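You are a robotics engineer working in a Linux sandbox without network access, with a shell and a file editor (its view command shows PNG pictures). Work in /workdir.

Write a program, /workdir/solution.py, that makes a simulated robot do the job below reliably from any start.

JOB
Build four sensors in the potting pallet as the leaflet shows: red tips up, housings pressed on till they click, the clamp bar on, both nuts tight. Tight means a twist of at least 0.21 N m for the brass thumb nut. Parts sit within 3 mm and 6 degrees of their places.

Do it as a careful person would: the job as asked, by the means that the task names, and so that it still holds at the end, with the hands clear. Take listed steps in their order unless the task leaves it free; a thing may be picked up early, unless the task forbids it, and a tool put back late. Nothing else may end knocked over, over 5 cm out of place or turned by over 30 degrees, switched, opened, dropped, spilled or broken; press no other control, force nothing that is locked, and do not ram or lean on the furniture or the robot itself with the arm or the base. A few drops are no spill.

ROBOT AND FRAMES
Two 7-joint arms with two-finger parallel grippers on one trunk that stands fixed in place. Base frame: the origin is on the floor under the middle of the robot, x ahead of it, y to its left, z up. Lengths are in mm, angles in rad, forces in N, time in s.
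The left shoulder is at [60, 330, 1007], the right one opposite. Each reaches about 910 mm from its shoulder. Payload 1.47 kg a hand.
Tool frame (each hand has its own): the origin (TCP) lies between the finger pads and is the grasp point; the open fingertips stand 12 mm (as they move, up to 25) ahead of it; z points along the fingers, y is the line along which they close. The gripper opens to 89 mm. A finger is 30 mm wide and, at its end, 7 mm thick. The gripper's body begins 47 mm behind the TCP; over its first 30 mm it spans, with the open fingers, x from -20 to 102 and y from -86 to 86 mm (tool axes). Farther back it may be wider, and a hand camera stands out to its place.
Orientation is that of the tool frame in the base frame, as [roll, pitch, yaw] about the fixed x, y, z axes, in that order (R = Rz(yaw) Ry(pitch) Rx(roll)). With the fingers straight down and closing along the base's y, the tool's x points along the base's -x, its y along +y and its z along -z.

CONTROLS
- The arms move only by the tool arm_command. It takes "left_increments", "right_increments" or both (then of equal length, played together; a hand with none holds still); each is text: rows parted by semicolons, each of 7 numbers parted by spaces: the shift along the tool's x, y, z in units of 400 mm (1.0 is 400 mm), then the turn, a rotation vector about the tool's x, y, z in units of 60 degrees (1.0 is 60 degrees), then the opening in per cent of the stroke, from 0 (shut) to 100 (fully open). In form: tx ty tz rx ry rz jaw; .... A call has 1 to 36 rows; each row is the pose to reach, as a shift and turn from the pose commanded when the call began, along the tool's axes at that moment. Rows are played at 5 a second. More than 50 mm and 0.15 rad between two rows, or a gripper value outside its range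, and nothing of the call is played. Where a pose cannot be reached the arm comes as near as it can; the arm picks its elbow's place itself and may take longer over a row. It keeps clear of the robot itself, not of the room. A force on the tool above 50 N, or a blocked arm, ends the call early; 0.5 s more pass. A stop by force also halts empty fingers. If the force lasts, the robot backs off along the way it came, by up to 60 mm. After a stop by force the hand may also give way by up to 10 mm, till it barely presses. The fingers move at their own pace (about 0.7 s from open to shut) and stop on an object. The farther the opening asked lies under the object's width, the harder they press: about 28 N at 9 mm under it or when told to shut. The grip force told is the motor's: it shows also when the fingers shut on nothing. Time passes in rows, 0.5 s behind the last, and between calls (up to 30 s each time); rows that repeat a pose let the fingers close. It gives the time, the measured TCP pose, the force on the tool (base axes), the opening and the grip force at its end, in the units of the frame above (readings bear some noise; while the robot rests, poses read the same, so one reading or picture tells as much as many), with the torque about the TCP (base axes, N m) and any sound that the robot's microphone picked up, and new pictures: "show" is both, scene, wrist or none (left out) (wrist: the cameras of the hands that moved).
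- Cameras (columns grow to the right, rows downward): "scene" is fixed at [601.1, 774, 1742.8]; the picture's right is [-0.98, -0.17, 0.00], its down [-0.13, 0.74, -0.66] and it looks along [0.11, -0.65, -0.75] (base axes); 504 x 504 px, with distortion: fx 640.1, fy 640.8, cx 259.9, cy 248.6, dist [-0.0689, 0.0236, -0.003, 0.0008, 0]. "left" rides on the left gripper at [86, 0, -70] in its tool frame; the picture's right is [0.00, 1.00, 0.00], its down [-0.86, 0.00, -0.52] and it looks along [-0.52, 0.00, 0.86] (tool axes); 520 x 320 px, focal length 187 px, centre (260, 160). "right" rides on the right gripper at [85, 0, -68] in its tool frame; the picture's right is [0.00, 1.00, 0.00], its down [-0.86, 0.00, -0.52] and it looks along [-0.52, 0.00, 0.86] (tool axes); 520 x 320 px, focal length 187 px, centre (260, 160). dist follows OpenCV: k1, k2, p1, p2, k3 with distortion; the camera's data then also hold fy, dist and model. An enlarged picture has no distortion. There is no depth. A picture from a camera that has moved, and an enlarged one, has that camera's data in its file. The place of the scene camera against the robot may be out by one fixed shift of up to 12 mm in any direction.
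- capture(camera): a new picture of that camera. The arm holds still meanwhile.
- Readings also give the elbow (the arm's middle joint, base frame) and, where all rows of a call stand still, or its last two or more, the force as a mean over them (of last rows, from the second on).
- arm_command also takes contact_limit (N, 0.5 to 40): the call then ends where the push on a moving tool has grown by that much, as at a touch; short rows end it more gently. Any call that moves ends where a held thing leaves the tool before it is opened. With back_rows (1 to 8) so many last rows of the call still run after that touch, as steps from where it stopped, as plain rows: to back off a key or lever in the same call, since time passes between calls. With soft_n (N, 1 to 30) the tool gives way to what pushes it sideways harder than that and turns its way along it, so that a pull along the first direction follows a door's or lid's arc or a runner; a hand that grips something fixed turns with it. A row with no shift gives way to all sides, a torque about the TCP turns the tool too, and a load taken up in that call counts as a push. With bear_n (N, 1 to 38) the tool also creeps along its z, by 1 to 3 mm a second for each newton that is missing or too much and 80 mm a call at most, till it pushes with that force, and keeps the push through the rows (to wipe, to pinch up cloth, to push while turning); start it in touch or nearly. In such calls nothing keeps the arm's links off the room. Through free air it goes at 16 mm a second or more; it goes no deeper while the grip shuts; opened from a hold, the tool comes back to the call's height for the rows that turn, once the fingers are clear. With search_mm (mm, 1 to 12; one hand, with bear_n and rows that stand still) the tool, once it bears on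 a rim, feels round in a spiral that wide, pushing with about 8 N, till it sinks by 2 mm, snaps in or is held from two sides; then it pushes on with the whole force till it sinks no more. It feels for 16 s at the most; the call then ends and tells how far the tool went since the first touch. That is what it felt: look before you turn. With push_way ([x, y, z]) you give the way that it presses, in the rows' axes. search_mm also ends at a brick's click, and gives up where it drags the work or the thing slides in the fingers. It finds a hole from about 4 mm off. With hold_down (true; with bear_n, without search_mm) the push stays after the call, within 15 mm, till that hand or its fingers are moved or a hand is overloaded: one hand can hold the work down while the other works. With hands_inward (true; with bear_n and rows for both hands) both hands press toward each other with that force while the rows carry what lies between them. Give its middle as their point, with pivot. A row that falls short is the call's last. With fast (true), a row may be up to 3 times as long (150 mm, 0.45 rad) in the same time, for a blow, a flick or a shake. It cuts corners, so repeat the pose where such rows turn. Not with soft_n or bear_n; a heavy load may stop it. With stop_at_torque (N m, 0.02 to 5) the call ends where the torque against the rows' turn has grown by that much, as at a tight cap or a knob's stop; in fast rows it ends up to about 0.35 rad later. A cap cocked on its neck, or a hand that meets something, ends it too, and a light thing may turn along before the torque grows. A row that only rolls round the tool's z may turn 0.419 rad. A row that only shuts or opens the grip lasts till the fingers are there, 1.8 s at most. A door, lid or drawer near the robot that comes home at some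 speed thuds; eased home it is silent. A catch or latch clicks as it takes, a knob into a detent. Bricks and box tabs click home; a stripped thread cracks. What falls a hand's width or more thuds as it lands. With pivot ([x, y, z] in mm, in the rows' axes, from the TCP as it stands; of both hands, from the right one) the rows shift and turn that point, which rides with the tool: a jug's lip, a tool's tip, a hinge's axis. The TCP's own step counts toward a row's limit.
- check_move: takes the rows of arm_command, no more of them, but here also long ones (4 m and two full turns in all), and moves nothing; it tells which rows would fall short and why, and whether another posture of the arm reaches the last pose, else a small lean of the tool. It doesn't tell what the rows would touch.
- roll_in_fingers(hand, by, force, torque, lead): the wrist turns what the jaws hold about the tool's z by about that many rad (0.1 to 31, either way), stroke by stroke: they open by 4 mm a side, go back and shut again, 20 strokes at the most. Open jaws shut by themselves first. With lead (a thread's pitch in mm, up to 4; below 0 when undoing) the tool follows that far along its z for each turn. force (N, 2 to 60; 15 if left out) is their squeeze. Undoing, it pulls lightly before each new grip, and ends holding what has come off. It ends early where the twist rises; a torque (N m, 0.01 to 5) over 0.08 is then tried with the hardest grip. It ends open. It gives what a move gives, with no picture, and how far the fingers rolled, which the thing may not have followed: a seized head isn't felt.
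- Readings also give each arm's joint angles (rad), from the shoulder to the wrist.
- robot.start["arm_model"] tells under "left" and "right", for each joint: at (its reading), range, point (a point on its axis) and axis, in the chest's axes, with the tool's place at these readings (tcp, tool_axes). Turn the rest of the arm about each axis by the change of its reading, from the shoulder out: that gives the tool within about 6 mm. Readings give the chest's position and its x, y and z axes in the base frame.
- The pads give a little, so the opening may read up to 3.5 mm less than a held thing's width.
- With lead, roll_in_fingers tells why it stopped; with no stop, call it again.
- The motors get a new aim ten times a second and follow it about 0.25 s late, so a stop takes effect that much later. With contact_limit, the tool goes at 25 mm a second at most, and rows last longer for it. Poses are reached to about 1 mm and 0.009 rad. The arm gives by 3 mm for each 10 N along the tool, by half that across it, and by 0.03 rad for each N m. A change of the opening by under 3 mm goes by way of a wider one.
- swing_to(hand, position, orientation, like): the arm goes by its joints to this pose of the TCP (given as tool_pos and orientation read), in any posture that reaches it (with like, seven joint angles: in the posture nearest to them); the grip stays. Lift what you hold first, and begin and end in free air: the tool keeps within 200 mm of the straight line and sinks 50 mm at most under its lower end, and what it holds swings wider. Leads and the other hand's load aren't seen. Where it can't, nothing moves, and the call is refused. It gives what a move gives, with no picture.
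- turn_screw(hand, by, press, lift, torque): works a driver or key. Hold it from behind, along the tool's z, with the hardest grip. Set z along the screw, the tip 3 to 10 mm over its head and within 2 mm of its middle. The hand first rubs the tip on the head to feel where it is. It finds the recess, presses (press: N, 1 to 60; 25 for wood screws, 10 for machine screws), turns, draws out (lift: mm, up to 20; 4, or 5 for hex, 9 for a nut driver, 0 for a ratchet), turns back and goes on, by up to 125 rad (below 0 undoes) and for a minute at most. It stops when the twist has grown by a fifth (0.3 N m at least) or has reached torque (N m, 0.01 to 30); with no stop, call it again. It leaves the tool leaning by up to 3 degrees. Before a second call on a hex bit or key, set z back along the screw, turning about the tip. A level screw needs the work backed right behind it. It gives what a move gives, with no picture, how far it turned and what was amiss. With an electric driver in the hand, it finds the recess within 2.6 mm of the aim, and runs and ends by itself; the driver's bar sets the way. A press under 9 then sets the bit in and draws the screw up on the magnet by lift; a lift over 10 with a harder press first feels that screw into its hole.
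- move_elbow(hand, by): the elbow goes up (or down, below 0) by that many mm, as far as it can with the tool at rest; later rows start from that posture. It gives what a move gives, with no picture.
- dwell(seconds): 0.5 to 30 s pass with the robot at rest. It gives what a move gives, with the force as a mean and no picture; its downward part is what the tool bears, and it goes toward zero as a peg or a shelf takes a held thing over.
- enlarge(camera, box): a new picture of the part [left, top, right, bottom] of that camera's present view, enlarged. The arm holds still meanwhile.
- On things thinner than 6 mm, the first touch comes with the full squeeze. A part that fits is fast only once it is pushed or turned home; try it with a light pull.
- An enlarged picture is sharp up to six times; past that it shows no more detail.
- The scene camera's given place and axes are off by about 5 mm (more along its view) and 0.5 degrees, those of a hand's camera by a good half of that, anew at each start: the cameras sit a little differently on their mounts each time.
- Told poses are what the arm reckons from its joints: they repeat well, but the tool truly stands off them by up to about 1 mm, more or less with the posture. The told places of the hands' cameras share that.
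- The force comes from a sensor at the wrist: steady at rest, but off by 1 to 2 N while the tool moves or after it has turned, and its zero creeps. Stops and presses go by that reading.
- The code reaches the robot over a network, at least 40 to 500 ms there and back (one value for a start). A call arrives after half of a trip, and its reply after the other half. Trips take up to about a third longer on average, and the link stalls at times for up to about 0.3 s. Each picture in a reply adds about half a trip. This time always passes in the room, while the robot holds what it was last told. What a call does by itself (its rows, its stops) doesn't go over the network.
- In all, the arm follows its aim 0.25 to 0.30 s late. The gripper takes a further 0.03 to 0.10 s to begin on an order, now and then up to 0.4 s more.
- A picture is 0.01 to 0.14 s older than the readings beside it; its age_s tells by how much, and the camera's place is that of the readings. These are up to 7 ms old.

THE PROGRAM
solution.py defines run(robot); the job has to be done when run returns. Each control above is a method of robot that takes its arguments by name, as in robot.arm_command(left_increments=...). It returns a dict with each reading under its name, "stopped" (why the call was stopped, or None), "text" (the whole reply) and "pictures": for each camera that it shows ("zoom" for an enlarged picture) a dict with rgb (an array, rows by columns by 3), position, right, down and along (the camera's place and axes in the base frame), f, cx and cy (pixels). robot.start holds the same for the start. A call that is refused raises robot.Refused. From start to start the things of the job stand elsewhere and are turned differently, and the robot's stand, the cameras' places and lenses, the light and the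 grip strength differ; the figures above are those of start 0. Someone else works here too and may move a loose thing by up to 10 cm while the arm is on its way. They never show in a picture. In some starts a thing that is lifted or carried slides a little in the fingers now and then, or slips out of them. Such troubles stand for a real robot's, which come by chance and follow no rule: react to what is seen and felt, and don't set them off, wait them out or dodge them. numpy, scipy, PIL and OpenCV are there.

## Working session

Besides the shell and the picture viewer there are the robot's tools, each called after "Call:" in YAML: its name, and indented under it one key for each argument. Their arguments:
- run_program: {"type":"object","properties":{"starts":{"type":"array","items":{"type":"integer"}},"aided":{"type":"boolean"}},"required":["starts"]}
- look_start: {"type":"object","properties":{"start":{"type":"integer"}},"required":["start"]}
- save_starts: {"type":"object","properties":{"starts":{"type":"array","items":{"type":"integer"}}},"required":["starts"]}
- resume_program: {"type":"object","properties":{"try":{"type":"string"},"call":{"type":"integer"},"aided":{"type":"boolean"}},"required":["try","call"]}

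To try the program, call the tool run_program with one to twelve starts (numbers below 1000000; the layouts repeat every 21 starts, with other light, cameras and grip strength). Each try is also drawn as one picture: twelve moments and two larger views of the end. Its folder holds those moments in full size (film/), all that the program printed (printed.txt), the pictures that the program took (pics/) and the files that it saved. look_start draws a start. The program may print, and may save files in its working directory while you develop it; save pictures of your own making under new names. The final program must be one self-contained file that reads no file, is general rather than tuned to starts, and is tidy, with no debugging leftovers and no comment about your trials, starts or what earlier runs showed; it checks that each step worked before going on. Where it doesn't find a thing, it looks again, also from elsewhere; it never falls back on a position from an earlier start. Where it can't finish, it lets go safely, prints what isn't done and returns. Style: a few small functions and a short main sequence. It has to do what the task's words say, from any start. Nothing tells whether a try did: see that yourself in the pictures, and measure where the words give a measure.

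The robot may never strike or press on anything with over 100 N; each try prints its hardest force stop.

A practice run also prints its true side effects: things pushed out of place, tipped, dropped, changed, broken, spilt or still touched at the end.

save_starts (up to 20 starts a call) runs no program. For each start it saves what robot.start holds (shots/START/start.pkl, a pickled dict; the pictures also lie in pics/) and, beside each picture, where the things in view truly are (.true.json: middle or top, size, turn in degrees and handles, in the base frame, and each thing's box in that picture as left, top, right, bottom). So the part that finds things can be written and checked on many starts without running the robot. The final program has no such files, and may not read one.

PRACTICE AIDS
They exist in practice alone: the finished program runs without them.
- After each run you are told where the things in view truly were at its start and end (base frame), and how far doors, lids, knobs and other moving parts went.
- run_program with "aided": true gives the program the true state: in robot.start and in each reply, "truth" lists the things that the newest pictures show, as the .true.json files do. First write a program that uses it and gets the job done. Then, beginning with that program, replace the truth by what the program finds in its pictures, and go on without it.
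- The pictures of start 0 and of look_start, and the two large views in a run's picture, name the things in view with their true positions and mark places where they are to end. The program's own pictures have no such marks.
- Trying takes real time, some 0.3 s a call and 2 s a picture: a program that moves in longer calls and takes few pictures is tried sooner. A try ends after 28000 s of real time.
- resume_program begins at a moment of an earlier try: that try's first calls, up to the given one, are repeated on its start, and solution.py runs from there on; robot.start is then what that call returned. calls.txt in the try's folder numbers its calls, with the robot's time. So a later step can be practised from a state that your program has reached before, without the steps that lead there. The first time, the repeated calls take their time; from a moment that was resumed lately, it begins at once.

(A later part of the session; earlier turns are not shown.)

```bash
cd /workdir && sed -n 1,420p main.py
```

```text
"""Loads the potting pallet: feet, cores, coils, housings, clamp bar, thumb nuts.

Lengths are in mm in the base frame. The work lies beyond the reach of an upright hand, so the
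hands lean 45 degrees outward. The lower corner of the fingers (the "tip") then grips a part, and
the hand's camera looks straight down on it.
"""
from collections import namedtuple

import cv2
import numpy as np
from scipy.optimize import least_squares
from scipy.spatial.transform import Rotation

UP = np.array([0.0, 0.0, 1.0])
rad = np.radians

# The hand, in tool axes.
TIP = np.array([-14.8, 0.0, 24.8])
CAMERA_AT = np.array([86.0, 0.0, -70.0])
CAMERA_AXES = Rotation.from_euler("xyz", [-31.13, 0, 90], degrees=True).as_matrix()
SHOULDER = np.array([60.0, 330.0, 1007.0])
POSTURE = [0.5, 0.0, 1.9, 0.0, 0.2, 0.0]
PARK = np.array([560.0, 330.0, 970.0])
LEAN = rad(45)

# The bench and the pallet; places on the pallet count along it, to the left.
BENCH = 740.0
DECK = BENCH + 20
CLEAR = BENCH + 135
NESTS = (66.0, 22.0, -22.0, -66.0)
STUDS = (108.0, -108.0)
MARKS = [(along, across) for along in NESTS for across in (28.0, -28.0)]
MARK_SIZE = np.array([24.0, 9.0])

# rings: circles on the top face; face: radius at which that face shows its colour;
# depth: how far the tip reaches below the top; tray: height that the part stands on;
# seat: height of its foot when built in; entry: height of its foot where it begins to go in;
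# plain: how well its top shows from afar; home: the side on which it is looked for first.
Part = namedtuple("Part", "name width height rings face depth tray seat entry plain home")
FOOT = Part("foot", 26, 20, (5.15, 6.1, 9.7, 10.4), 8.0, 13.0, BENCH + 22, DECK - 6, DECK, 0.42, 285)
CORE = Part("core", 10, 40, (4.25, 5.0), 2.5, 19.0, BENCH + 5, DECK + 2, DECK + 14, 0.55, 285)
COIL = Part("coil", 19, 22, (5.4, 6.1, 9.5), 7.7, 17.0, BENCH + 8, DECK + 14, DECK + 42, 0.65, -285)
HOUSING = Part("housing", 26, 51, (6.3, 7.4, 8.0), 9.5, 30.0, BENCH + 8, DECK + 9, DECK + 42, 0.42, -285)
NUT = Part("nut", 28, 12, (3.6, 14.0), 9.0, 10.0, BENCH, DECK + 63, DECK + 69, 0.65, 0)
KINDS = [(FOOT, "grey"), (CORE, "red"), (NUT, "yellow")]
KINDS += [(part, colour) for part in (COIL, HOUSING) for colour in ("yellow", "blue")]
GROUNDS = (BENCH, BENCH + 8, BENCH + 22)
AREAS = ((680, 285), (610, 0), (680, -285))
PITCH = 1.25
TIGHT = 0.21

# The clamp bar, and the height of its top when it is on.
BAR_SIZE = np.array([240.0, 30.0])
BAR_THICKNESS = 8.0
BAR_ON = DECK + 55
STUD_TOP = DECK + 69


class Trouble(Exception):
    """A step could not be done."""


def note(*words):
    pass


def heading(angle):
    return np.array([np.cos(angle), np.sin(angle), 0.0])


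def level(point, height):
    return np.array([point[0], point[1], height])


def leaning(azimuth, lean=LEAN):
    """Tool axes for fingers that lean toward the azimuth and close level, the camera on top."""
    z = heading(azimuth) * np.sin(lean) - UP * np.cos(lean)
    y = heading(azimuth - np.pi / 2)
    return np.column_stack([np.cross(y, z), y, z])


def turned(rotvec):
    return Rotation.from_rotvec(rotvec).as_matrix()


class Frame(namedtuple("Frame", "middle azimuth slope", defaults=[0.0])):
    """An oblong thing; the azimuth points across it, away from the robot; it rises to the left."""

    def way(self):
        return heading(self.azimuth + np.pi / 2) + UP * self.slope

    def at(self, along, across=0.0):
        return self.middle + along * self.way() + across * heading(self.azimuth)

    def raised(self, height, across=0.0):
        return Frame(level(self.at(0.0, across), height), self.azimuth)

    def changed(self, x):
        x = np.pad(x, (0, 5 - len(x)))
        return Frame(self.middle + x[[0, 1, 3]], self.azimuth + x[2] / 100, self.slope + x[4] / 100)


# ---------------------------------------------------------------- seeing

class View:
    """A picture from a hand's camera, placed by the tool's pose and the camera's mount."""

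    def __init__(self, picture, tcp, axes, mount):
        self.picture, self.tcp, self.axes = picture, tcp, axes
        self.centre = np.array([picture["cx"], picture["cy"]])
        self.eye = tcp + axes @ (CAMERA_AT + mount[:3])
        self.turn = axes @ CAMERA_AXES @ turned(mount[3:] / 100)

    def pixel(self, points):
        rays = (points - self.eye) @ self.turn
        return self.centre + self.picture["f"] * rays[..., :2] / rays[..., 2:]

    def point(self, pixel, height):
        ray = self.turn @ np.append((pixel - self.centre) / self.picture["f"], 1.0)
        return self.eye + ray * (height - self.eye[2]) / ray[2]

    def align(self, seen, true):
        """Moves the camera so that a frame seen in one place lies in another."""
        spin = turned(UP * (true.azimuth - seen.azimuth))
        self.eye, self.turn = true.middle + spin @ (self.eye - seen.middle), spin @ self.turn

    def plan(self, frame, half, step):
        """The level patch round a frame as seen from above, and the place of each of its cells."""
        along, across = (np.arange(-round(h / step), round(h / step) + 1) * step for h in half)
        places = frame.at(along[None, :, None], across[:, None, None])
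        pixels = (self.pixel(places) - 0.5).astype(np.float32)
        image = cv2.remap(self.picture["rgb"].astype(np.float32), pixels, None, cv2.INTER_LINEAR,
                          borderValue=(np.nan,) * 3)
        return image, places


def tint(image, colour):
    """How strongly each pixel shows a colour: about 0 for grey, 0.3 and more for the colour."""
    red, green, blue = np.moveaxis(np.nan_to_num(image), -1, 0)
    strength = {"yellow": np.minimum(red - blue, 1.5 * (green - blue)), "blue": blue - red,
                "red": red - np.maximum(2 * green - blue, blue)}[colour]
    return strength / (red + green + blue + 20)


def ring_kernel(radii, step, width):
    reach = int((max(radii) + 2 * width) / step) + 1
    y, x = np.mgrid[-reach:reach + 1, -reach:reach + 1] * step
    rings = [np.exp(-0.5 * ((np.hypot(x, y) - radius) / width) ** 2) for radius in radii]
    return sum(ring / ring.sum() for ring in rings) / len(rings), np.arctan2(y, x)


def roundness(image, radii, step):
    """For each cell, how much of the circles with these radii round it is edge (0 to 1)."""
    smooth = cv2.GaussianBlur(np.log(image + 20), (0, 0), 1.0)
    gy, gx = (np.nan_to_num(g) for g in np.gradient(smooth, axis=(0, 1)))
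    cosine, sine = (gx * gx - gy * gy).mean(-1), (2 * gx * gy).mean(-1)
    slope = np.hypot(cosine, sine) ** 0.5 + 1e-6
    weight = 1 / (slope * (slope + 0.04))
    ring, angle = ring_kernel(radii, step, max(step, 0.2))
    return (cv2.filter2D(cosine * weight, -1, ring * np.cos(2 * angle))
            + cv2.filter2D(sine * weight, -1, ring * np.sin(2 * angle)))


def likeness(view, part, colour, centre, half, step):
    """For each place round a centre, how well the top of this part shows there."""
    margin = round((max(*part.rings, part.face) + 2) / step)
    image, places = view.plan(Frame(centre, 0.0), (half + margin * step,) * 2, step)
    face = ring_kernel([part.face], step, 0.5)[0]
    if colour == "grey":
        coloured = np.max([tint(image, c) for c in ("yellow", "blue", "red")], axis=0) > 0.16
        share = 1 - cv2.filter2D(coloured.astype(np.float32), -1, ring_kernel([2, part.face], step, 1)[0])
    else:
        share = cv2.filter2D((tint(image, colour) > (0.08 if part is CORE else 0.16)).astype(np.float32), -1, face)
    inner = np.s_[margin:-margin, margin:-margin]
    return (roundness(image, part.rings, step) * np.clip(4 * share - 2.4, 0, 1))[inner], places[inner]


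def peak(scores, places):
    """The best score and its place, finer than a cell."""
    row, column = np.unravel_index(np.argmax(scores), scores.shape)
    near = np.s_[max(row - 2, 0):row + 3, max(column - 2, 0):column + 3]
    weight = np.clip(scores[near] - 0.85 * scores[row, column], 0, None) + 1e-9
    return scores[row, column], np.tensordot(weight, places[near], 2) / weight.sum()


def find_top(view, part, colour, guess, half, heights):
    """The score and the place of a part's top near a guess, at the best of these heights."""
    _, rough = peak(*likeness(view, part, colour, guess, half, 0.4))
    pixel = view.pixel(rough)
    found = [peak(*likeness(view, part, colour, view.point(pixel, z), 1.5, 0.15)) for z in heights]
    return max(found, key=lambda item: item[0])


def find_pallet(view):
    """The pallet's rough frame from its eight coloured marks, or None."""
    best, frame = 0.08, None
    for azimuth in rad(np.arange(-45, 46, 2.5)):
        image, places = view.plan(Frame(np.array([720.0, 0.0, DECK]), azimuth), (280, 220), 2.0)
        marked = cv2.blur(np.maximum(tint(image, "yellow"), tint(image, "blue")), (11, 3))
        marked -= np.maximum(np.roll(marked, 5, 0), np.roll(marked, -5, 0))
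        votes = np.sort([np.roll(marked, (-int(b / 2), -int(a / 2)), (0, 1)) for a, b in MARKS], axis=0)
        score, place = peak(votes[1:5].mean(0), places)
        if score > best:
            best, frame = score, Frame(place, azimuth)
    return frame


def find_marks(view, pallet):
    """The marks that show whole: {(along, across): (place, colour)}."""
    marks, sizes, step = {}, {}, 0.25
    for mark in MARKS:
        image, places = view.plan(Frame(pallet.at(*mark), pallet.azimuth), (21, 13), step)
        image = cv2.GaussianBlur(np.nan_to_num(image), (0, 0), 1.0)
        middle = tuple(n // 2 for n in image.shape[:2])
        colour = max(("yellow", "blue"), key=lambda c: tint(image, c)[middle])
        if tint(image, colour)[middle] < 0.12:
            continue
        strength = (image[..., 0] - image[..., 2]) * (1 if colour == "yellow" else -1)
        patch = strength > (strength[middle] + np.median(strength)) / 2
        labels = cv2.connectedComponents(patch.astype(np.uint8))[1]
        cells = np.argwhere(labels == labels[middle])
        size = np.sqrt(12 * np.abs(np.linalg.eigvalsh(np.cov(cells.T * step, bias=True))))[::-1]
        if np.abs(size - MARK_SIZE).max() < 3 and len(cells) * step ** 2 > 0.98 * size.prod():
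            marks[mark], sizes[mark] = (places[tuple(cells.T)].mean(0), colour), size
    usual = np.median([*sizes.values(), MARK_SIZE - 0.5], axis=0)
    return {mark: marks[mark] for mark in marks if np.abs(sizes[mark] - usual).max() < 0.7}


def fit_frame(frame, sightings, freedoms):
    """The frame that best puts each (view, spot on it, pixel), and the worst miss.

    With 3 freedoms it stays at its height; with 5 it may also rise and slope."""
    def misses(x):
        places = [frame.changed(x).at(*spot) for _, spot, _ in sightings]
        return np.ravel([(view.point(pixel, place[2]) - place)[:2]
                         for (view, _, pixel), place in zip(sightings, places)])

    fit = least_squares(lambda x: np.append(misses(x), 0.02 * x), np.zeros(freedoms), loss="soft_l1", f_scale=0.2)
    return frame.changed(fit.x), np.abs(misses(fit.x)).max()


def locate_pallet(view, guess):
    """The pallet's exact frame and the colours of its marks, or None."""
    marks = find_marks(view, guess)
    if len(marks) < 4:
        guess = find_pallet(view) or guess
        marks = find_marks(view, guess)
    if len(marks) < 3 or np.ptp([along for along, _ in marks]) < 80:
        return None
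    pallet, miss = fit_frame(guess, [(view, mark, view.pixel(marks[mark][0])) for mark in marks], 3)
    note("pallet", len(marks), pallet.middle, np.degrees(pallet.azimuth), miss)
    return (pallet, {mark[0]: colour for mark, (_, colour) in marks.items()}) if miss < 1.0 else None


def find_bar(view):
    """The rough frame of the red bar, or None."""
    for height in (DECK, DECK + 30, BAR_ON + 5):
        image, places = view.plan(Frame(np.array([780.0, 0.0, height]), 0.0), (360, 250), 1.5)
        count, labels = cv2.connectedComponents((tint(image, "red") > 0.22).astype(np.uint8))
        for label in range(1, count):
            middle, size, angle = cv2.minAreaRect(places[labels == label][:, :2].astype(np.float32))
            if np.all(np.abs(sorted(size, reverse=True) - BAR_SIZE) < [25, 15]):
                azimuth = (angle + (90 if size[0] > size[1] else 0) + 90) % 180 - 90
                return Frame(level(middle, height), rad(azimuth))
    return None


def find_holes(view, bar):
    """What shows through the bar's holes: its middle lies half way down each hole."""
    image, places = view.plan(bar, (150, 40), 0.25)
    red = cv2.GaussianBlur(tint(image, "red"), (0, 0), 1.5) > 0.26
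    count, labels, stats, _ = cv2.connectedComponentsWithStats((~red).astype(np.uint8))
    for label in range(1, count):
        if 20 < stats[label, cv2.CC_STAT_AREA] * 0.25 ** 2 < 290:
            place = places[labels == label].mean(0)
            along = min(NESTS + STUDS, key=lambda along: np.linalg.norm(bar.at(along) - place))
            if np.linalg.norm(bar.at(along) - place) < 18:
                yield view, (along, 0.0), view.pixel(place)


def locate_bar(views, guess):
    """The exact frame of the bar's top, or None."""
    middle = guess._replace(middle=guess.middle - UP * BAR_THICKNESS / 2)
    sightings = [sighting for view in views for sighting in find_holes(view, middle)]
    if len({spot for _, spot, _ in sightings}) < 3:
        return None
    middle, miss = fit_frame(middle, sightings, 5)
    note("bar", len(sightings), middle.middle + UP * 4, np.degrees(middle.azimuth), np.degrees(middle.slope), miss)
    return middle._replace(middle=middle.middle + UP * BAR_THICKNESS / 2) if miss < 2.5 else None


def shows_bar_on(view, pallet):
    """Whether the bar's far edge runs where it does when the bar lies on the housings."""
    image, _ = view.plan(Frame(level(pallet.at(0, 15), BAR_ON), pallet.azimuth), (100, 6), 0.25)
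    widths = (tint(image, "red") > 0.26).sum(0) * 0.25 - 6
    note("bar edge", [round(float(np.median(part)), 1) for part in np.array_split(widths, 4)])
    return all(abs(np.median(part) + 1) < 2.5 for part in np.array_split(widths, 4))


# ---------------------------------------------------------------- moving

def clearance(tip, axes, jaw, points):
    """How far a hand stays from the nearest of these points; below 0 it strikes one."""
    pad = jaw / 2
    blocks = np.array([[(-15, pad, 7), (15, pad + 7, 25)], [(-15, pad, -28), (15, pad + 12, 7)],
                       [(-12, pad, -47), (12, 58 + pad / 2, -28)], [(-20, 0, -90), (20, 50, -47)],
                       [(-54, 0, -128), (40, 30, -82)], [(-40, 0, -250), (40, 40, -88)]])
    local = (points - tip) @ axes + TIP
    local[:, 1] = np.abs(local[:, 1])
    gaps = np.maximum(blocks[:, :1] - local, local - blocks[:, 1:])
    return (np.linalg.norm(np.maximum(gaps, 0), axis=-1) + np.minimum(gaps.max(-1), 0)).min()


def rim(centre, radius):
    return [centre + radius * heading(angle) for angle in rad(np.arange(0, 360, 15))]


def edges(part, top):
    return rim(top, part.rings[-1]) + rim(top - UP * (12 if part is HOUSING else 6), part.width / 2)


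def blend(start, goal, share):
    """The pose that lies a share of the way from one pose to another."""
    turn = Rotation.from_matrix(goal[1] @ start[1].T).as_rotvec()
    return start[0] + (goal[0] - start[0]) * share, turned(turn * share) @ start[1]


def play(tracks, **options):
    """Plays {hand: poses} together; tells whether they ran to their end."""
    hands = list(tracks)
    for first in range(0, len(tracks[hands[0]]), 36):
        batches = {hand: tracks[hand][first:first + 36] for hand in hands}
        rows = {hand.name + "_increments": hand.rows(batches[hand]) for hand in hands}
        reply = hands[0].robot.arm_command(**rows, **options)
        if not all([hand.follow(batches[hand], reply) for hand in hands]):
            return False
    return True


def shift(hands, ways, step, **options):
    """Shifts hands together, each by its own way."""
    count = int(np.linalg.norm(ways, axis=1).max() / step) + 1
    shares = [*np.arange(1, count + 1) / count, 1.0]
    return play({hand: [(hand.aim + way * share, hand.aim_axes) for share in shares]
                 for hand, way in zip(hands, ways)}, **options)


class Hand:
    """One arm. Poses are the place of the finger tip and the tool's axes."""

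    def __init__(self, robot, name):
        self.robot, self.name = robot, name
        self.side = 1 if name == "left" else -1
        self.shoulder = SHOULDER * [1, self.side, 1]
        self.lens = {key: robot.start["pictures"][name][key] for key in ("f", "cx", "cy")}
        self.mount = np.zeros(6)
        self.snapped = self.parked = False
        self.read(robot.start)
        self.aim, self.aim_axes, self.jaw = self.tip, self.axes, 89.0
        self.source = None

    def read(self, reply):
        self.tcp = np.array(reply[self.name + "_tool_pos"], float)
        self.axes = Rotation.from_euler("xyz", reply[self.name + "_orientation"]).as_matrix()
        self.tip = self.tcp + self.axes @ TIP
        self.force = np.array(reply[self.name + "_ft_force"], float)
        self.torque = np.array(reply[self.name + "_wrist_torque"], float)
        self.joints = np.array(reply[self.name + "_joint angles"], float)  # DEV
        self.opening = reply[self.name + "_opening"]
        self.squeeze = reply[self.name + "_finger_force"]  # DEV
        self.parked = False
        self.snapped |= any(line.startswith("heard") and ("snap" in line or "click" in line)
                            for line in reply.get("text", "").splitlines())

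    def bearing(self, point):
        return np.arctan2(point[1] - self.shoulder[1], point[0] - self.shoulder[0])

    def reaches(self, tip, axes):
        """Whether the wrist then lies within the stretched arm's length from the shoulder."""
        way = tip - axes @ (TIP + [0, 0, 247]) - self.shoulder
        ahead = way @ axes[:, 2]
        return np.hypot(np.sqrt(way @ way - ahead ** 2) - 76, ahead) < 646.5

    def rows(self, poses):
        lines = []
        for tip, axes in poses:
            way = self.aim_axes.T @ (tip - axes @ TIP - self.aim) + TIP
            turn = Rotation.from_matrix(self.aim_axes.T @ axes).as_rotvec()
            numbers = [*way / 400, *turn / rad(60), min(self.jaw / 0.89, 100)]
            lines.append(" ".join(f"{n:.6f}" for n in numbers))
        return "; ".join(lines)

    def follow(self, poses, reply):
        """Takes up a reply, keeping track of the commanded pose; tells whether the poses were reached."""
        self.read(reply)
        if reply["stopped"]:
            way = poses[-1][0] - self.aim
            self.aim = self.aim + way * ((self.tip - self.aim) @ way) / max(way @ way, 1e-6)
            self.aim_axes = min([axes for _, axes in poses], key=lambda axes: np.abs(axes - self.axes).sum())
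        else:
            self.aim, self.aim_axes = poses[-1]
        if np.linalg.norm(self.tip - self.aim) > 3 + np.linalg.norm(self.force):
            note("NOTE fell short", self.name, self.tip - self.aim, self.force, self.joints)
            self.aim, self.aim_axes = self.tip, self.axes
            return False
        return not reply["stopped"]

    def move(self, tip, axes=None, step=30.0, **options):
        """Goes straight to a pose; tells whether it got there."""
        start, goal = (self.aim, self.aim_axes), (tip, self.aim_axes if axes is None else axes)
        angle = Rotation.from_matrix(goal[1] @ start[1].T).magnitude()
        count = int(max(np.linalg.norm(tip - self.aim) / step, angle / 0.1)) + 1
        return play({self: [blend(start, goal, share) for share in [*np.arange(1, count + 1) / count, 1.0]]}, **options)

    def swing(self, tip, axes):
        """Goes by the joints into a plain posture; from any other posture the hand may sag on the way."""
        try:
            self.read(self.robot.swing_to(hand=self.name, position=(tip - axes @ TIP).tolist(),
                                          orientation=Rotation.from_matrix(axes).as_euler("xyz").tolist(),
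                                          like=[self.bearing(tip), *POSTURE]))
```

```bash
cd /workdir && sed -n 420,800p main.py
```

```text
                                          like=[self.bearing(tip), *POSTURE]))
            self.aim, self.aim_axes = tip, axes
        except self.robot.Refused:
            note("NOTE refused", self.joints)
            self.move(tip, axes)

    def face(self, axes):
        if np.abs(axes - self.aim_axes).max() > 0.002:
            self.move(self.aim, axes)

    def travel(self, tip, axes):
        """Goes through free air with the arm in one upright plane, which keeps its height, and turns on arrival."""
        self.rise()
        self.face(leaning(self.bearing(self.aim), np.arccos(-self.aim_axes[2, 2])))
        self.swing(tip, leaning(self.bearing(tip), np.arccos(-axes[2, 2])))
        self.face(axes)

    def set_jaw(self, width):
        self.jaw = width
        play({self: [(self.aim, self.aim_axes)] * 2})

    def holds(self, part):
        return abs(self.opening - part.width + 0.7) < 2.5

    def release(self):
        """Stops pressing, lets go and rises."""
        self.move(level(self.aim, self.tip[2]), step=5)
        self.set_jaw(max(self.jaw, self.opening + 9))
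        self.rise()

    def rise(self):
        if self.aim[2] < CLEAR - 1:
            self.move(level(self.aim, CLEAR), step=15)

    def park(self):
        if not self.parked:
            self.travel(PARK * [1, self.side, 1], leaning(0.0, rad(30)))
            self.parked = True

    def look(self, point, zoom):
        """An enlarged picture round a point."""
        size = np.array([520, 320])
        pixel = View(self.lens, self.tcp, self.axes, self.mount).pixel(point)
        half = size / zoom / 2
        pixel = np.clip(pixel, half, size - half)
        box = [int(round(n)) for n in (*(pixel - half), *(pixel + half))]
        picture = self.robot.enlarge(camera=self.name, box=box)["pictures"]["zoom"]
        return View(picture, self.tcp, self.axes, self.mount)

    def look_from(self, point, azimuth, lean, distance, zoom):
        """Goes to where the camera faces a point from a distance, and looks."""
        axes = leaning(azimuth, lean)
        self.travel(point - axes @ (CAMERA_AXES[:, 2] * distance + CAMERA_AT - TIP), axes)
        self.set_jaw(89)
        return self.look(point, zoom)


# ---------------------------------------------------------------- the pallet

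def search_pallet(hand):
    for x, y, azimuth in ((700, 20, 20), (730, 70, 0), (660, -50, 35)):
        spot = np.array([x, y * hand.side, DECK])
        pallet = find_pallet(hand.look_from(spot, -rad(azimuth) * hand.side, rad(30), 330, 1.7))
        if pallet:
            return pallet
    raise Trouble("the pallet was not found")


def calibrate(hand):
    """Finds how the camera sits on the hand from views of the pallet's marks; gives the pallet."""
    for _ in range(3):
        pallet, sightings = search_pallet(hand), []
        for azimuth, lean, distance in ((25, 30, 250), (-15, 45, 240), (60, 45, 240), (25, 60, 260), (20, 25, 320)):
            view = hand.look_from(pallet.middle, -rad(azimuth) * hand.side, rad(lean), distance, distance / 115)
            marks = find_marks(view, find_pallet(view) or pallet)
            if len(marks) >= 4:
                sightings.append((view, {mark: view.pixel(place) for mark, (place, _) in marks.items()}))

        def misses(x):
            frame, out = pallet.changed(x[6:]), [0.15 * x[9:], 0.015 * x[:3], 0.12 * x[3:6]]
            for seen, pixels in sightings:
                view = View(seen.picture, seen.tcp, seen.axes, x[:6])
                off = np.array([view.point(pixels[mark], frame.middle[2]) - frame.at(*mark) for mark in pixels])
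                out.append((off - 0.88 * off.mean(0))[:, :2].ravel())  # each pose of the arm has its own error
            return np.concatenate(out)

        fit = least_squares(misses, np.zeros(10), loss="soft_l1", f_scale=0.3)
        note("calibrated", hand.name, [len(s[1]) for s in sightings], fit.x, fit.fun.std())
        if len(sightings) >= 4 and fit.fun.std() < 0.25:
            hand.mount = fit.x[:6]
            hand.park()
            return pallet.changed(fit.x[6:9])
    raise Trouble(f"the {hand.name} camera could not be calibrated")


class Station:
    """The two hands and what is known of the pallet."""

    def __init__(self, robot):
        self.hands = self.left, self.right = Hand(robot, "left"), Hand(robot, "right")
        self.pallet, self.colours = None, {}
        self.seen, self.misses, self.built = {}, [], []

    def park(self):
        for hand in self.hands:
            hand.park()

    def only(self, hand):
        """Gets the other hand out of this one's way."""
        self.hands[hand is self.left].park()
        hand.rise()
        return hand

    def hand_for(self, point):
        return self.only(self.left if point[1] >= 0 else self.right)

    def is_built_in(self, top):
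        return any(np.linalg.norm((self.pallet.at(along) - top)[:2]) < 12 for along in NESTS + STUDS)

    def see_pallet(self, view):
        found = locate_pallet(view, self.pallet)
        if found:
            self.pallet = found[0]
            self.colours.update(found[1])
        return bool(found)

    def track_pallet(self, hand, along, azimuth=None):
        """Looks at the pallet from before a place on it, whatever the hand holds."""
        hand.rise()
        for back, height in ((75, CLEAR), (90, CLEAR + 30), (60, CLEAR + 60), (110, CLEAR + 90)):
            tip = level(self.pallet.at(along / 2, -back), height)
            go = hand.move if np.linalg.norm(tip - hand.aim) < 110 else hand.travel
            go(tip, leaning(hand.bearing(tip) if azimuth is None else azimuth))
            if self.see_pallet(hand.look(self.pallet.middle, 2.4 if height == CLEAR else 1.6)):
                return
        raise Trouble("the pallet's marks could not be seen")

    def uprights(self, without=None):
        """Points on the edges of what stands on the pallet."""
        rims = [rim(level(self.pallet.at(along), z), radius)
                for along in STUDS for z, radius in ((STUD_TOP, 4), (BAR_ON - 4, 6), (BAR_ON - 8, 8))]
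        rims += [edges(part, level(self.pallet.at(along), part.seat + part.height))
                 for part, along in self.built if along != without]
        return np.vstack(rims)

    def outline(self):
        """Points on the pallet's deck and on what stands there."""
        deck = [self.pallet.at(along, across) for along in range(-125, 126, 5) for across in range(-40, 41, 10)]
        return np.vstack([deck, self.uprights()])


# ---------------------------------------------------------------- the clamp bar

def search_bar(station):
    """Looks for the bar with each hand in turn."""
    for x, y in ((830, 0), (790, 90), (790, -90), (700, 0)):
        views = []
        for hand in station.hands:
            views.append(hand.look_from(np.array([x, y, DECK]), -rad(15) * hand.side, rad(42), 300, 1.7))
            station.see_pallet(views[-1])
            hand.park()
        rough = find_bar(views[0]) or find_bar(views[1])
        bar = rough and locate_bar(views, rough)
        if bar:
            return bar.raised(DECK) if max(abs(bar.at(along)[2] - DECK) for along in STUDS) < 4 else bar
    raise Trouble("the clamp bar was not found")


def pinch_pose(hand, bar, obstacles):
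    """The clearest pose in which shut fingers slant under the bar's end, or None."""
    end = bar.at(120 * hand.side)
    outward = bar.way() * hand.side
    options = []
    for roll in rad([10, 15, 20, 25] if end[2] > BENCH + 16 else [0]):
        for lean in rad(np.arange(14, 48)):
            axes = turned(-heading(bar.azimuth) * roll * hand.side) @ leaning(bar.azimuth, lean)
            back = min(3 / np.tan(lean) - 3 * np.tan(lean), 11)
            tip = end + outward * (7 / np.cos(roll) - 8 * np.tan(roll)) - heading(bar.azimuth) * back
            tip[2] = max(end[2] - 16, BENCH + 1.2)
            if all(hand.reaches(tip + outward * gap + UP * z, axes) for gap in (-6, 7) for z in (0, 110)):
                room = min(clearance(tip + outward * gap, axes, 0, obstacles) for gap in (0, 7))
                options.append((min(room, 12) - 20 * abs(roll - rad(15)) - 10 * abs(lean - rad(30)), room, tip, axes))
    if options: note("pinch", hand.name, *max(options, key=lambda option: option[0])[1:3], np.degrees(Rotation.from_matrix(max(options, key=lambda option: option[0])[3]).as_euler("xyz")))
    return max(options, key=lambda option: option[0])[2:] if options else None


def pinch_bar(hands, bar, poses):
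    """Takes the bar between the shut fingers of both hands; tells whether they press on it."""
    inward = np.array([-bar.way() * hand.side for hand in hands])
    for hand, (tip, axes), way in zip(hands, poses, inward):
        hand.set_jaw(0)
        hand.swing(level(tip - way * 7, CLEAR + 50) - heading(bar.azimuth) * 50, axes)
        hand.move(level(tip - way * 7, tip[2] + 100))
    if not shift(hands, [-UP * 100] * 2, 5, contact_limit=5):
        return False
    zeros = np.array([hand.force for hand in hands])
    shift(hands, inward * 9, 3)
    for _ in range(8):
        pushes = ((zeros - [hand.force for hand in hands]) * inward).sum(1)
        note("pushes", pushes, *[hand.tip - hand.aim for hand in hands])
        if pushes.min() > 7:
            return True
        shift(hands, inward * 1.5, 1.5)
    return False


def grip_bar(station, bar):
    """Takes the bar across its width with one hand that leans along it; gives that hand, or None."""
    tip = bar.middle - UP * min(BAR_THICKNESS + 3, bar.middle[2] - BENCH - 1)
    for lean in rad([45, 50, 55, 60]):
        for hand, other in (station.hands, station.hands[::-1]):
            axes = leaning(bar.azimuth - hand.side * np.pi / 2, lean)
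            if all(hand.reaches(tip + heading(hand.bearing(tip)) * 12 + UP * z, axes) for z in (0, 120)):
                hand.travel(level(tip, CLEAR), axes)
                hand.set_jaw(BAR_SIZE[1] + 16)
                if not hand.move(tip, step=5, contact_limit=5):
                    return None
                hand.set_jaw(0)
                note("bar gripped", hand.opening, np.degrees(lean), hand.joints)
                if abs(hand.opening - BAR_SIZE[1]) > 3:
                    return None
                watch = level(station.pallet.at(70 * other.side, -25), BAR_ON)
                other.look_from(watch, other.bearing(watch), rad(45), 260, 1.7)
                return hand
    raise Trouble("the clamp bar lies out of reach")


def carry(hands, start, goal, step=20.0):
    """Moves the hands as one, so that the frame which they hold goes to the goal."""
    turn, way = np.cross(start.way(), goal.way()), goal.middle - start.middle
    turn *= np.arctan2(np.linalg.norm(turn), start.way() @ goal.way()) / (np.linalg.norm(turn) + 1e-12)
    count = int(max(np.linalg.norm(way) / step, np.linalg.norm(turn) / 0.04)) + 1
    play({hand: [(start.middle + way * share + turned(turn * share) @ (hand.aim - start.middle),
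                  turned(turn * share) @ hand.aim_axes) for share in [*np.arange(1, count + 1) / count, 1.0]]
          for hand in hands})
    return goal


def stir(hands, drop, radius, rows):
    """Lowers the hands together while they go round in small circles."""
    shares = np.arange(1, rows + 1) / rows
    ways = [heading(share * rows * np.pi / 3) * radius * np.sin(share * np.pi) - UP * drop * share for share in shares]
    play({hand: [(hand.aim + way, hand.aim_axes) for way in ways + ways[-1:]] for hand in hands})


def thread_bar(station, hands, bar):
    """Brings the held bar down over the studs and the housings; tells whether it is on."""
    for _ in range(3):
        bar = carry(hands, bar, bar.raised(STUD_TOP + 30))
        bar = carry(hands, bar, station.pallet.raised(STUD_TOP + 30, -50))
        views = [hand.look(level(station.pallet.at(40 * hand.side, -28), DECK + 55), 1.7) for hand in station.hands]
        for view, pallet in [(view, station.pallet) for view in views if station.see_pallet(view)]:
            view.align(pallet, station.pallet)
        bar = locate_bar(views, bar)
        if not bar:
            return False
        bar = carry(hands, bar, station.pallet.raised(STUD_TOP + 30))
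        bar = carry(hands, bar, station.pallet.raised(STUD_TOP + 11), 5)
        note("above", *[x for hand in hands for x in (hand.tip - hand.aim, hand.force)])
        stir(hands, 9, 0.8, 18)
        note("stirred", *[x for hand in hands for x in (hand.tip - hand.aim, hand.force)])
        bar = station.pallet.raised(STUD_TOP + 2)
        bar = locate_bar([hand.look(bar.at(50 * hand.side), 2.2) for hand in station.hands], bar)
        if not bar:
            return False
        if max(bar.at(along)[2] for along in STUDS) < STUD_TOP + 5.5:
            stir(hands, bar.middle[2] - BAR_ON + 1, 0.4, 12)
            note("down", *[x for hand in hands for x in (hand.tip - hand.aim, hand.force)])
            return True
    return False


def bar_is_on(station, hand):
    view = hand.look_from(level(station.pallet.middle, BAR_ON), station.pallet.azimuth, rad(62), 290, 1.9)
    hand.park()
    return station.see_pallet(view) and shows_bar_on(view, station.pallet)


def fit_bar(station):
    hands = station.hands
    for _ in range(4):
        station.park()
        bar = search_bar(station)
        poses = [pinch_pose(hand, bar, station.outline()) for hand in hands]
        if all(poses):
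            if pinch_bar(hands, bar, poses):
                thread_bar(station, hands, bar)
            shift(hands, [(hand.tip - hand.aim) * [1, 1, 0] + station.pallet.way() * hand.side * 7 for hand in hands], 2)
            shift(hands, [UP * max(CLEAR + 50 - hand.aim[2], 0) for hand in hands], 15)
        else:
            holder = grip_bar(station, bar)
            if holder:
                thread_bar(station, [holder], bar)
            for hand in hands:
                hand.release()
        station.park()
        if bar_is_on(station, station.left):
            return
    raise Trouble("the clamp bar did not go on")


# ---------------------------------------------------------------- round parts

Loose = namedtuple("Loose", "score part colour top")


def loose_parts(views, centre):
    """The standing parts whose tops all these views agree on, the plainest first."""
    found = []
    for part, colour in KINDS:
        for ground in sorted({part.tray, *GROUNDS}):
            maps = [likeness(view, part, colour, level(centre, ground + part.height), 200, 0.6) for view in views]
            scores = np.min([cv2.dilate(score, np.ones((3, 3))) for score, _ in maps], axis=0) / part.plain
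            scores *= 1.0 if ground == part.tray else 0.78
            while scores.max() > 0.5:
                score, top = peak(scores, maps[0][1])
                found.append(Loose(score, part, colour, top))
                scores[np.linalg.norm(maps[0][1] - top, axis=-1) < 9] = 0
    parts = []
    for item in sorted(found, key=lambda item: -item.score):
        if all(np.linalg.norm((item.top - other.top)[:2]) > 12 for other in parts):
            parts.append(item)
    return parts


def survey(station, area):
    """Looks at an area of the bench from its left and its right, and lists the parts in it."""
    centre = level(area, DECK)
    hand, views = station.hand_for(centre), []
    hand.set_jaw(89)
    for side in (-45, 45):
        eye = centre + [10, side, 330]
        axes = leaning(hand.bearing(eye), rad(25))
        hand.travel(eye - axes @ (CAMERA_AT - TIP), axes)
        views.append(hand.look(centre + [15, 0, 0], 1.9))
    parts = [item for item in loose_parts(views, centre) if not station.is_built_in(item.top)]
    note("survey", area, *[f"{i.part.name[:3]}{i.colour[0]}:{i.score:.2f}@{i.top[0]:.0f},{i.top[1]:.0f},{i.top[2] - i.part.height:.0f}" for i in parts])
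    return parts


def find_loose(station, part, colour):
    """The likeliest loose part of a kind, and the things that lie round it."""
    for _ in range(2):
        for area in sorted(AREAS, key=lambda area: abs(area[1] - part.home)):
            if area not in station.seen:
                station.seen[area] = survey(station, area)
            parts = station.seen[area]
            ranked = [(item.score - 0.25 * sum(np.linalg.norm(item.top - miss) < 5 for miss in station.misses), index)
                      for index, item in enumerate(parts) if (item.part, item.colour) == (part, colour)]
            if ranked and max(ranked)[0] > 0.55:
                return parts.pop(max(ranked)[1]), parts
        station.seen.clear()
    raise Trouble(f"no loose {colour} {part.name} was found")


def clearest_azimuth(hand, part, top, obstacles):
    tip, bearing = top - UP * part.depth, hand.bearing(top)

    def merit(azimuth):
        room = clearance(tip, leaning(azimuth), part.width + 10, obstacles)
        return min(room, 5) - 4 * abs(azimuth - bearing) - 50 * (not hand.reaches(tip, leaning(azimuth)))

    return max(bearing + rad(np.arange(-50, 51, 5)), key=merit)


def pick(hand, part, colour, guess, azimuth):
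    """Takes a standing part after a close look at it; tells whether the hand has it."""
    hand.travel(level(guess, CLEAR), leaning(azimuth))
    hand.jaw = part.width + 22
    hand.move(level(guess, max(guess[2] + 35, CLEAR - 40)), contact_limit=8)
    score, top = find_top(hand.look(guess, 5), part, colour, guess, 14, [guess[2]])
    note("pick", part.name, colour, score, top, top - guess, np.degrees(azimuth - hand.bearing(guess)))
    if score > 0.3:
        hand.jaw = part.width + 10
        hand.move(level(top, hand.aim[2]))
        if hand.move(top - UP * part.depth, step=5, contact_limit=6):
            hand.set_jaw(0)
            note("gripped", hand.opening, hand.tip - top, hand.force, hand.squeeze)
            if hand.holds(part):
                hand.source = hand.aim, hand.aim_axes
                hand.move(hand.aim + UP * 24, step=6)
```

```bash
cd /workdir && sed -n 800,1060p main.py; cat dev.py; cat sumlog.py tab.py
```

```text
                hand.move(hand.aim + UP * 24, step=6)
                hand.rise()
                return hand.holds(part)
            hand.set_jaw(max(part.width, hand.opening) + 10)
    hand.rise()
    return False


def fetch(station, part, colour, hand=None):
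    """Finds a loose part and takes it; gives the hand that holds it."""
    for _ in range(6):
        item, others = find_loose(station, part, colour)
        taker = station.only(hand) if hand else station.hand_for(item.top)
        obstacles = [station.outline()] + [edges(other.part, other.top) for other in others]
        azimuth = clearest_azimuth(taker, part, item.top, np.vstack(obstacles))
        if pick(taker, part, colour, item.top, azimuth):
            return taker
        note("MISSED")
        station.misses.append(item.top)
        station.seen.clear()
    raise Trouble(f"a {colour} {part.name} could not be picked up")


def put_back(hand):
    """Sets what the hand holds down where it came from."""
    if hand.jaw == 0 and hand.opening > 5:
        tip, axes = hand.source
        hand.travel(level(tip, CLEAR), axes)
        hand.move(tip - UP, step=4, contact_limit=4)
        hand.release()


def hover(station, hand, part, colour, along, azimuth):
    """Centres the held part over a place on the pallet; gives how far its top is over the tip, or None."""
    station.track_pallet(hand, along, azimuth)
    place, height = station.pallet.at(along), part.entry + part.height - part.depth + 14
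    hand.move(level(place, CLEAR))
    hand.move(level(place, height), step=15)
    if not hand.holds(part):
        return None
    top = hand.tip + UP * part.depth
    score, seen = find_top(hand.look(top, 5), part, colour, top, 12, top[2] + np.arange(-12, 6.1))
    note("in hand", part.name, score, seen - top, hand.opening)
    if score < 0.25:
        return None
    hand.move(level(place - (seen - top), height))
    return seen[2] - hand.tip[2]


def lower(hand, height, slack):
    """Lowers the held part and presses it home; tells whether the tip came to rest at this height."""
    zero = hand.force
    if not hand.move(level(hand.aim, height), step=2, contact_limit=6) and hand.tip[2] > height + slack:
        note("JAM", hand.tip[2] - height, hand.force - zero)
        stir([hand], 4, 2.0, 24)
        if not hand.move(level(hand.aim, height), step=2, contact_limit=6) and hand.tip[2] > height + slack:
            return False
    for _ in range(4):
        hand.move(hand.aim - UP * 4, step=1.5)
        note("lowered", hand.tip[2] - height, hand.force - zero, hand.snapped)
        if (hand.force - zero)[2] > 4:
            return hand.tip[2] < height + slack
    return False


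def click(hand):
    """Presses a housing on, harder by degrees, till it is heard to snap."""
    for _ in range(4):
        if not hand.snapped:
            hand.move(hand.aim - UP * 1.5, step=1.5)
            note("harder", hand.tip[2], hand.force, hand.snapped)
    return hand.snapped


def insert(station, hand, part, colour, along):
    """Sets the held part into its nest and lets go; tells whether it went home."""
    top = level(station.pallet.at(along), part.seat + part.height)
    azimuth = clearest_azimuth(hand, part, top, station.uprights(along))
    for swerve in rad([0, 4, -4]):
        hand.snapped = False
        depth = hover(station, hand, part, colour, along, azimuth + swerve)
        if depth is None:
            break
        if lower(hand, part.seat + part.height - depth, 3.5) and (part is not HOUSING or click(hand)):
            hand.release()
            return True
        hand.move(level(hand.aim, part.entry + part.height), step=4)
        hand.rise()
    put_back(hand)
    return False


def seen_at(station, hand, part, colour, along, heights):
    """Where a part's top shows on the pallet, seen aslant, or None."""
    station.track_pallet(hand, along)
    top = level(station.pallet.at(along), np.mean(heights))
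    view = hand.look(top, 5)
    score, place = max((peak(*likeness(view, part, colour, level(top, z), 2.0, 0.2)) for z in heights),
                       key=lambda item: item[0])
    note("seen", part.name, score, place - top)
    return place if score > 0.25 else None


def build_in(station, part, along):
    colour = {FOOT: "grey", CORE: "red"}.get(part) or station.colours[along]
    for _ in range(4):
        hand = fetch(station, part, colour)
        if insert(station, hand, part, colour, along):
            if seen_at(station, hand, part, colour, along, [part.seat + part.height]) is not None:
                station.built.append((part, along))
                return
        note("AGAIN")
        station.seen.clear()
    raise Trouble(f"the {part.name} did not go in")


# ---------------------------------------------------------------- the nuts

def turn(hand, stud, angle, **options):
    """Sets the jaw, then turns the hand about a stud, following its thread."""
    count = int(abs(angle) / 0.145) + 1
    angles = angle * np.array([*np.arange(count + 1) / count, 1.0])
    return play({hand: [(stud + turned(UP * a) @ (hand.aim - stud) + UP * a * PITCH / (2 * np.pi),
                         turned(UP * a) @ hand.aim_axes) for a in angles]}, **options)


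def twist(hand, stud):
    """The torque about the stud that opposes tightening, in N m."""
    return (hand.torque + np.cross((hand.tcp - stud) / 1000, hand.force))[2]


def start_nut(station, hand, along):
    """Sets a nut on a stud and gives it its first turn."""
    for _ in range(4):
        fetch(station, NUT, "yellow", hand)
        for swerve in rad([25, 35, 15]):
            stud = station.pallet.at(along)
            depth = hover(station, hand, NUT, "yellow", along, hand.bearing(stud) + swerve)
            if depth is None:
                break
            if lower(hand, NUT.seat + NUT.height - depth, 3.5):
                hand.move(hand.aim + UP * 1.5)
                turn(hand, station.pallet.at(along), -rad(65))
                hand.release()
                return
            hand.rise()
        put_back(hand)
        station.seen.clear()
    raise Trouble("a nut did not go onto its stud")


def reach_nut(station, hand, along):
    """Puts the open fingers round a nut, as upright as the arm's reach allows; gives the room to turn."""
    station.track_pallet(hand, along)
    stud = level(station.pallet.at(along), BAR_ON + 2)
    for lean, half in rad([(20, 60), (25, 50), (32, 40), (45, 30)]):
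        poses = [(stud - heading(azimuth) * 4.7 / np.tan(lean), leaning(azimuth, lean))
                 for azimuth in hand.bearing(stud) + np.array([half, -half])]
        if all(hand.reaches(tip + UP * 10, axes) for tip, axes in poses):
            hand.jaw = NUT.width + 10
            hand.move(level(poses[0][0], CLEAR - 20), poses[0][1])
            if hand.move(poses[0][0], step=5, contact_limit=8):
                return 2 * half
    raise Trouble("the fingers could not get round a nut")


def run_down(hand, stud, stroke):
    """Turns a nut down stroke by stroke; tells whether it came to bear."""
    start = hand.aim, hand.aim_axes
    for _ in range(int(8 * 2 * np.pi / stroke)):
        hand.jaw = 0
        free = turn(hand, stud, -stroke, stop_at_torque=0.18)
        note("stroke", free, hand.opening, hand.tip - hand.aim, hand.force, twist(hand, stud))
        held, hand.jaw = hand.holds(NUT), NUT.width + 10
        turn(hand, stud, Rotation.from_matrix(start[1] @ hand.aim_axes.T).as_rotvec()[2])
        if not (free and held):
            hand.move(*start)
            return held
    return False


def wring(hand, stud):
    """Turns a nut on in small steps till it is tight; gives the greatest twist that it bore at rest."""
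    turn(hand, stud, -rad(20))
    zero, twists = twist(hand, stud), [0.0]
    hand.set_jaw(0)
    while len(twists) < 26 and max(twists) < TIGHT + 0.08:
        turn(hand, stud, -rad(1.5))
        twists.append(twist(hand, stud) - zero)
    note("wring", zero, np.array(twists), hand.opening, hand.squeeze)
    hand.set_jaw(NUT.width + 10)
    return max(twists)


def fit_nut(station, along):
    hand = station.hand_for([0, along])
    for _ in range(3):
        start_nut(station, hand, along)
        if seen_at(station, hand, NUT, "yellow", along, NUT.seat + NUT.height + np.arange(-6, 7.0)) is not None:
            stroke = reach_nut(station, hand, along)
            run_down(hand, station.pallet.at(along), stroke)
            hand.rise()
            return
        station.seen.clear()
    raise Trouble("a nut did not stay on its stud")


def tighten_nut(station, along):
    hand, best = station.hand_for([0, along]), 0.0
    for _ in range(4):
        stroke = reach_nut(station, hand, along)
        if run_down(hand, station.pallet.at(along), stroke):
            best = max(best, wring(hand, station.pallet.at(along)))
        hand.rise()
        if best > TIGHT + 0.06:
            break
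    low = seen_at(station, hand, NUT, "yellow", along, BAR_ON + NUT.height + np.arange(-6, 9.0))
    print(f"nut tightened to {best:.2f} N m")
    if best < TIGHT or low is None:
        raise Trouble(f"a nut bore only {best:.2f} N m")


# ---------------------------------------------------------------- the job

def set_up(station):
    for hand in station.hands:
        hand.swing(PARK * [1, hand.side, 1], leaning(0.0, rad(30)))
    for hand in station.hands:
        station.pallet = calibrate(hand)
    for hand in station.hands:
        if len(station.colours) < len(NESTS):
            station.see_pallet(hand.look_from(station.pallet.middle, station.pallet.azimuth, rad(30), 270, 2.2))
            hand.park()
    if len(station.colours) < len(NESTS):
        raise Trouble("the colours of the nests could not be read")


def run(robot):
    station = Station(robot)
    steps = [("finding the pallet", set_up)]
    steps += [(f"{part.name} {NESTS.index(along) + 1}", build_in, part, along)
              for part in (FOOT, CORE, COIL, HOUSING) for along in sorted(NESTS, reverse=part.home < 0)]
    steps += [("clamp bar", fit_bar)]
    steps += [(f"{verb} nut {number}", step, along) for verb, step in (("fitting", fit_nut), ("tightening", tighten_nut))
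              for number, along in enumerate(STUDS, 1)]
    try:
        while steps:
            note("STEP", steps[0][0])
            steps[0][1](station, *steps[0][2:])
            steps.pop(0)
        print("Done.")
    except (Trouble, robot.Refused) as trouble:
        print(f"Stopped: {trouble}. Not done: {', '.join(step[0] for step in steps)}.")
    for hand in station.hands:
        put_back(hand)
        hand.park()


# ---- development overlay
import pickle as _pk, sys as _sys, traceback as _tb, re as _re
np.set_printoptions(precision=2, suppress=True, linewidth=250, legacy="1.25")
_CALLS = []
_LOG, _VIEWS, _ST = [], [], {"clock": 0, "calls": 0}
def note(*words):
    _LOG.append(f"[{_ST['calls']} t{_ST['clock']:.0f} v{len(_VIEWS)-1}] " + " ".join(f"{w:.2f}" if isinstance(w, (float, np.floating)) else str(w) for w in words))
_look = Hand.look
def _logged_look(self, point, zoom):
    v = _look(self, point, zoom)
    p = {k: v.picture[k] for k in ("f", "cx", "cy")}
    p["png"] = cv2.imencode(".png", v.picture["rgb"], [cv2.IMWRITE_PNG_COMPRESSION, 1])[1].tobytes()
    _VIEWS.append(dict(pic=p, tcp=v.tcp, axes=v.axes, mount=self.mount.copy(), hand=self.name, point=np.array(point), by=_sys._getframe(1).f_code.co_name, opening=self.opening))
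    return v
Hand.look = _logged_look
class _Spy:
    def __init__(self, robot): self._r = robot; self.start = robot.start; self.Refused = robot.Refused
    def __getattr__(self, name):
        f = getattr(self._r, name)
        def g(**kw):
            r = f(**kw); _ST["calls"] += 1; _ST["clock"] = r.get("clock", _ST["clock"])
            if name != "enlarge":
                _CALLS.append(dict(n=_ST["calls"], name=name, by=[_sys._getframe(k).f_code.co_name for k in (2, 3)], **{k: r.get(k) for k in r if k.startswith(("left_", "right_", "clock"))}))
                for l in r["text"].split("\n"):
                    if not _re.match(r"(clock|chest|(left|right)(_| joints allow))", l) and "changed by as much" not in l and l.strip(): note("  >>", name, l[:330])
            return r
        return g
_run = run
def run(robot):
    try:
        (globals().get("trial") or _run)(_Spy(robot))
    except Exception:
        _LOG.append(_tb.format_exc()); print(_LOG[-1][-400:])
    open("log.txt", "w").write("\n".join(_LOG) + "\n")
    _pk.dump(_CALLS, open("calls.pkl", "wb"))
    _pk.dump(_VIEWS, open("views.pkl", "wb"))
def resumed(robot, mounts=None):
    robot.start["pictures"] = {n: dict(f=187.3, cx=260.0, cy=160.0) for n in ("left", "right")}
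    st = Station(robot)
    for h, m in zip(st.hands, mounts or ()): h.mount = np.array(m); h.jaw = h.opening
    return st
import sys,re,glob
pat = re.compile(r"MISSED|JAM|AGAIN|harder|>>|Traceback|Refused|wring|bar |Stopped|LYING|NOTE")
for run in sys.argv[1:]:
  for d in sorted(glob.glob(f'runs/{run}*')):
    L=open(d+'/log.txt').read().split('\n'); print('==',d); step=''; last=None
    for l in L:
        if 'STEP' in l: step=l.split('STEP')[1]
        if pat.search(l) and not re.search('heard: snap|torque grew',l):
            l=l.replace('; the commanded pose is now the measured one','').replace('arm_command ','')
            print(step if step!=last else '', l[:230]); last=step
import sys,re,glob,numpy as np
for run in sys.argv[1:]:
  for d in sorted(glob.glob(f'runs/{run}*')):
    print('==',d); row=''
    for l in open(d+'/log.txt').read().split('\n'):
        w=l.split('] ',1)[-1]; n=[float(x) for x in re.findall(r'-?\d+\.?\d*',w)]
        if w.startswith('STEP'): print(row); row=w[5:8]+w[-1]
        elif 'bar' in row or 'cla' in row[:3] or 'tig' in row[:3]: continue
        elif w.startswith('pick'): row+=f' p{n[0]:.2f}'
        elif w.startswith('in hand'): row+=f' | h{n[0]:.2f} {n[1]:.1f},{n[2]:.1f},{n[3]:.0f}'
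        elif w.startswith('JAM'): row+=f' JAM{n[0]:.1f}'
        elif w.startswith('lowered'): row+=f' L{n[0]:.1f}({n[1]:.0f},{n[2]:.0f},{n[3]:.0f})'
        elif w.startswith('seen'): row+=f' s{n[0]:.2f} {n[1]:.1f},{n[2]:.1f}'
        elif w.startswith('pallet'): row+=f' P{n[0]:.0f}:{n[1]%100:.1f},{n[2]:.1f},{n[4]:.1f}'
    print(row)
```

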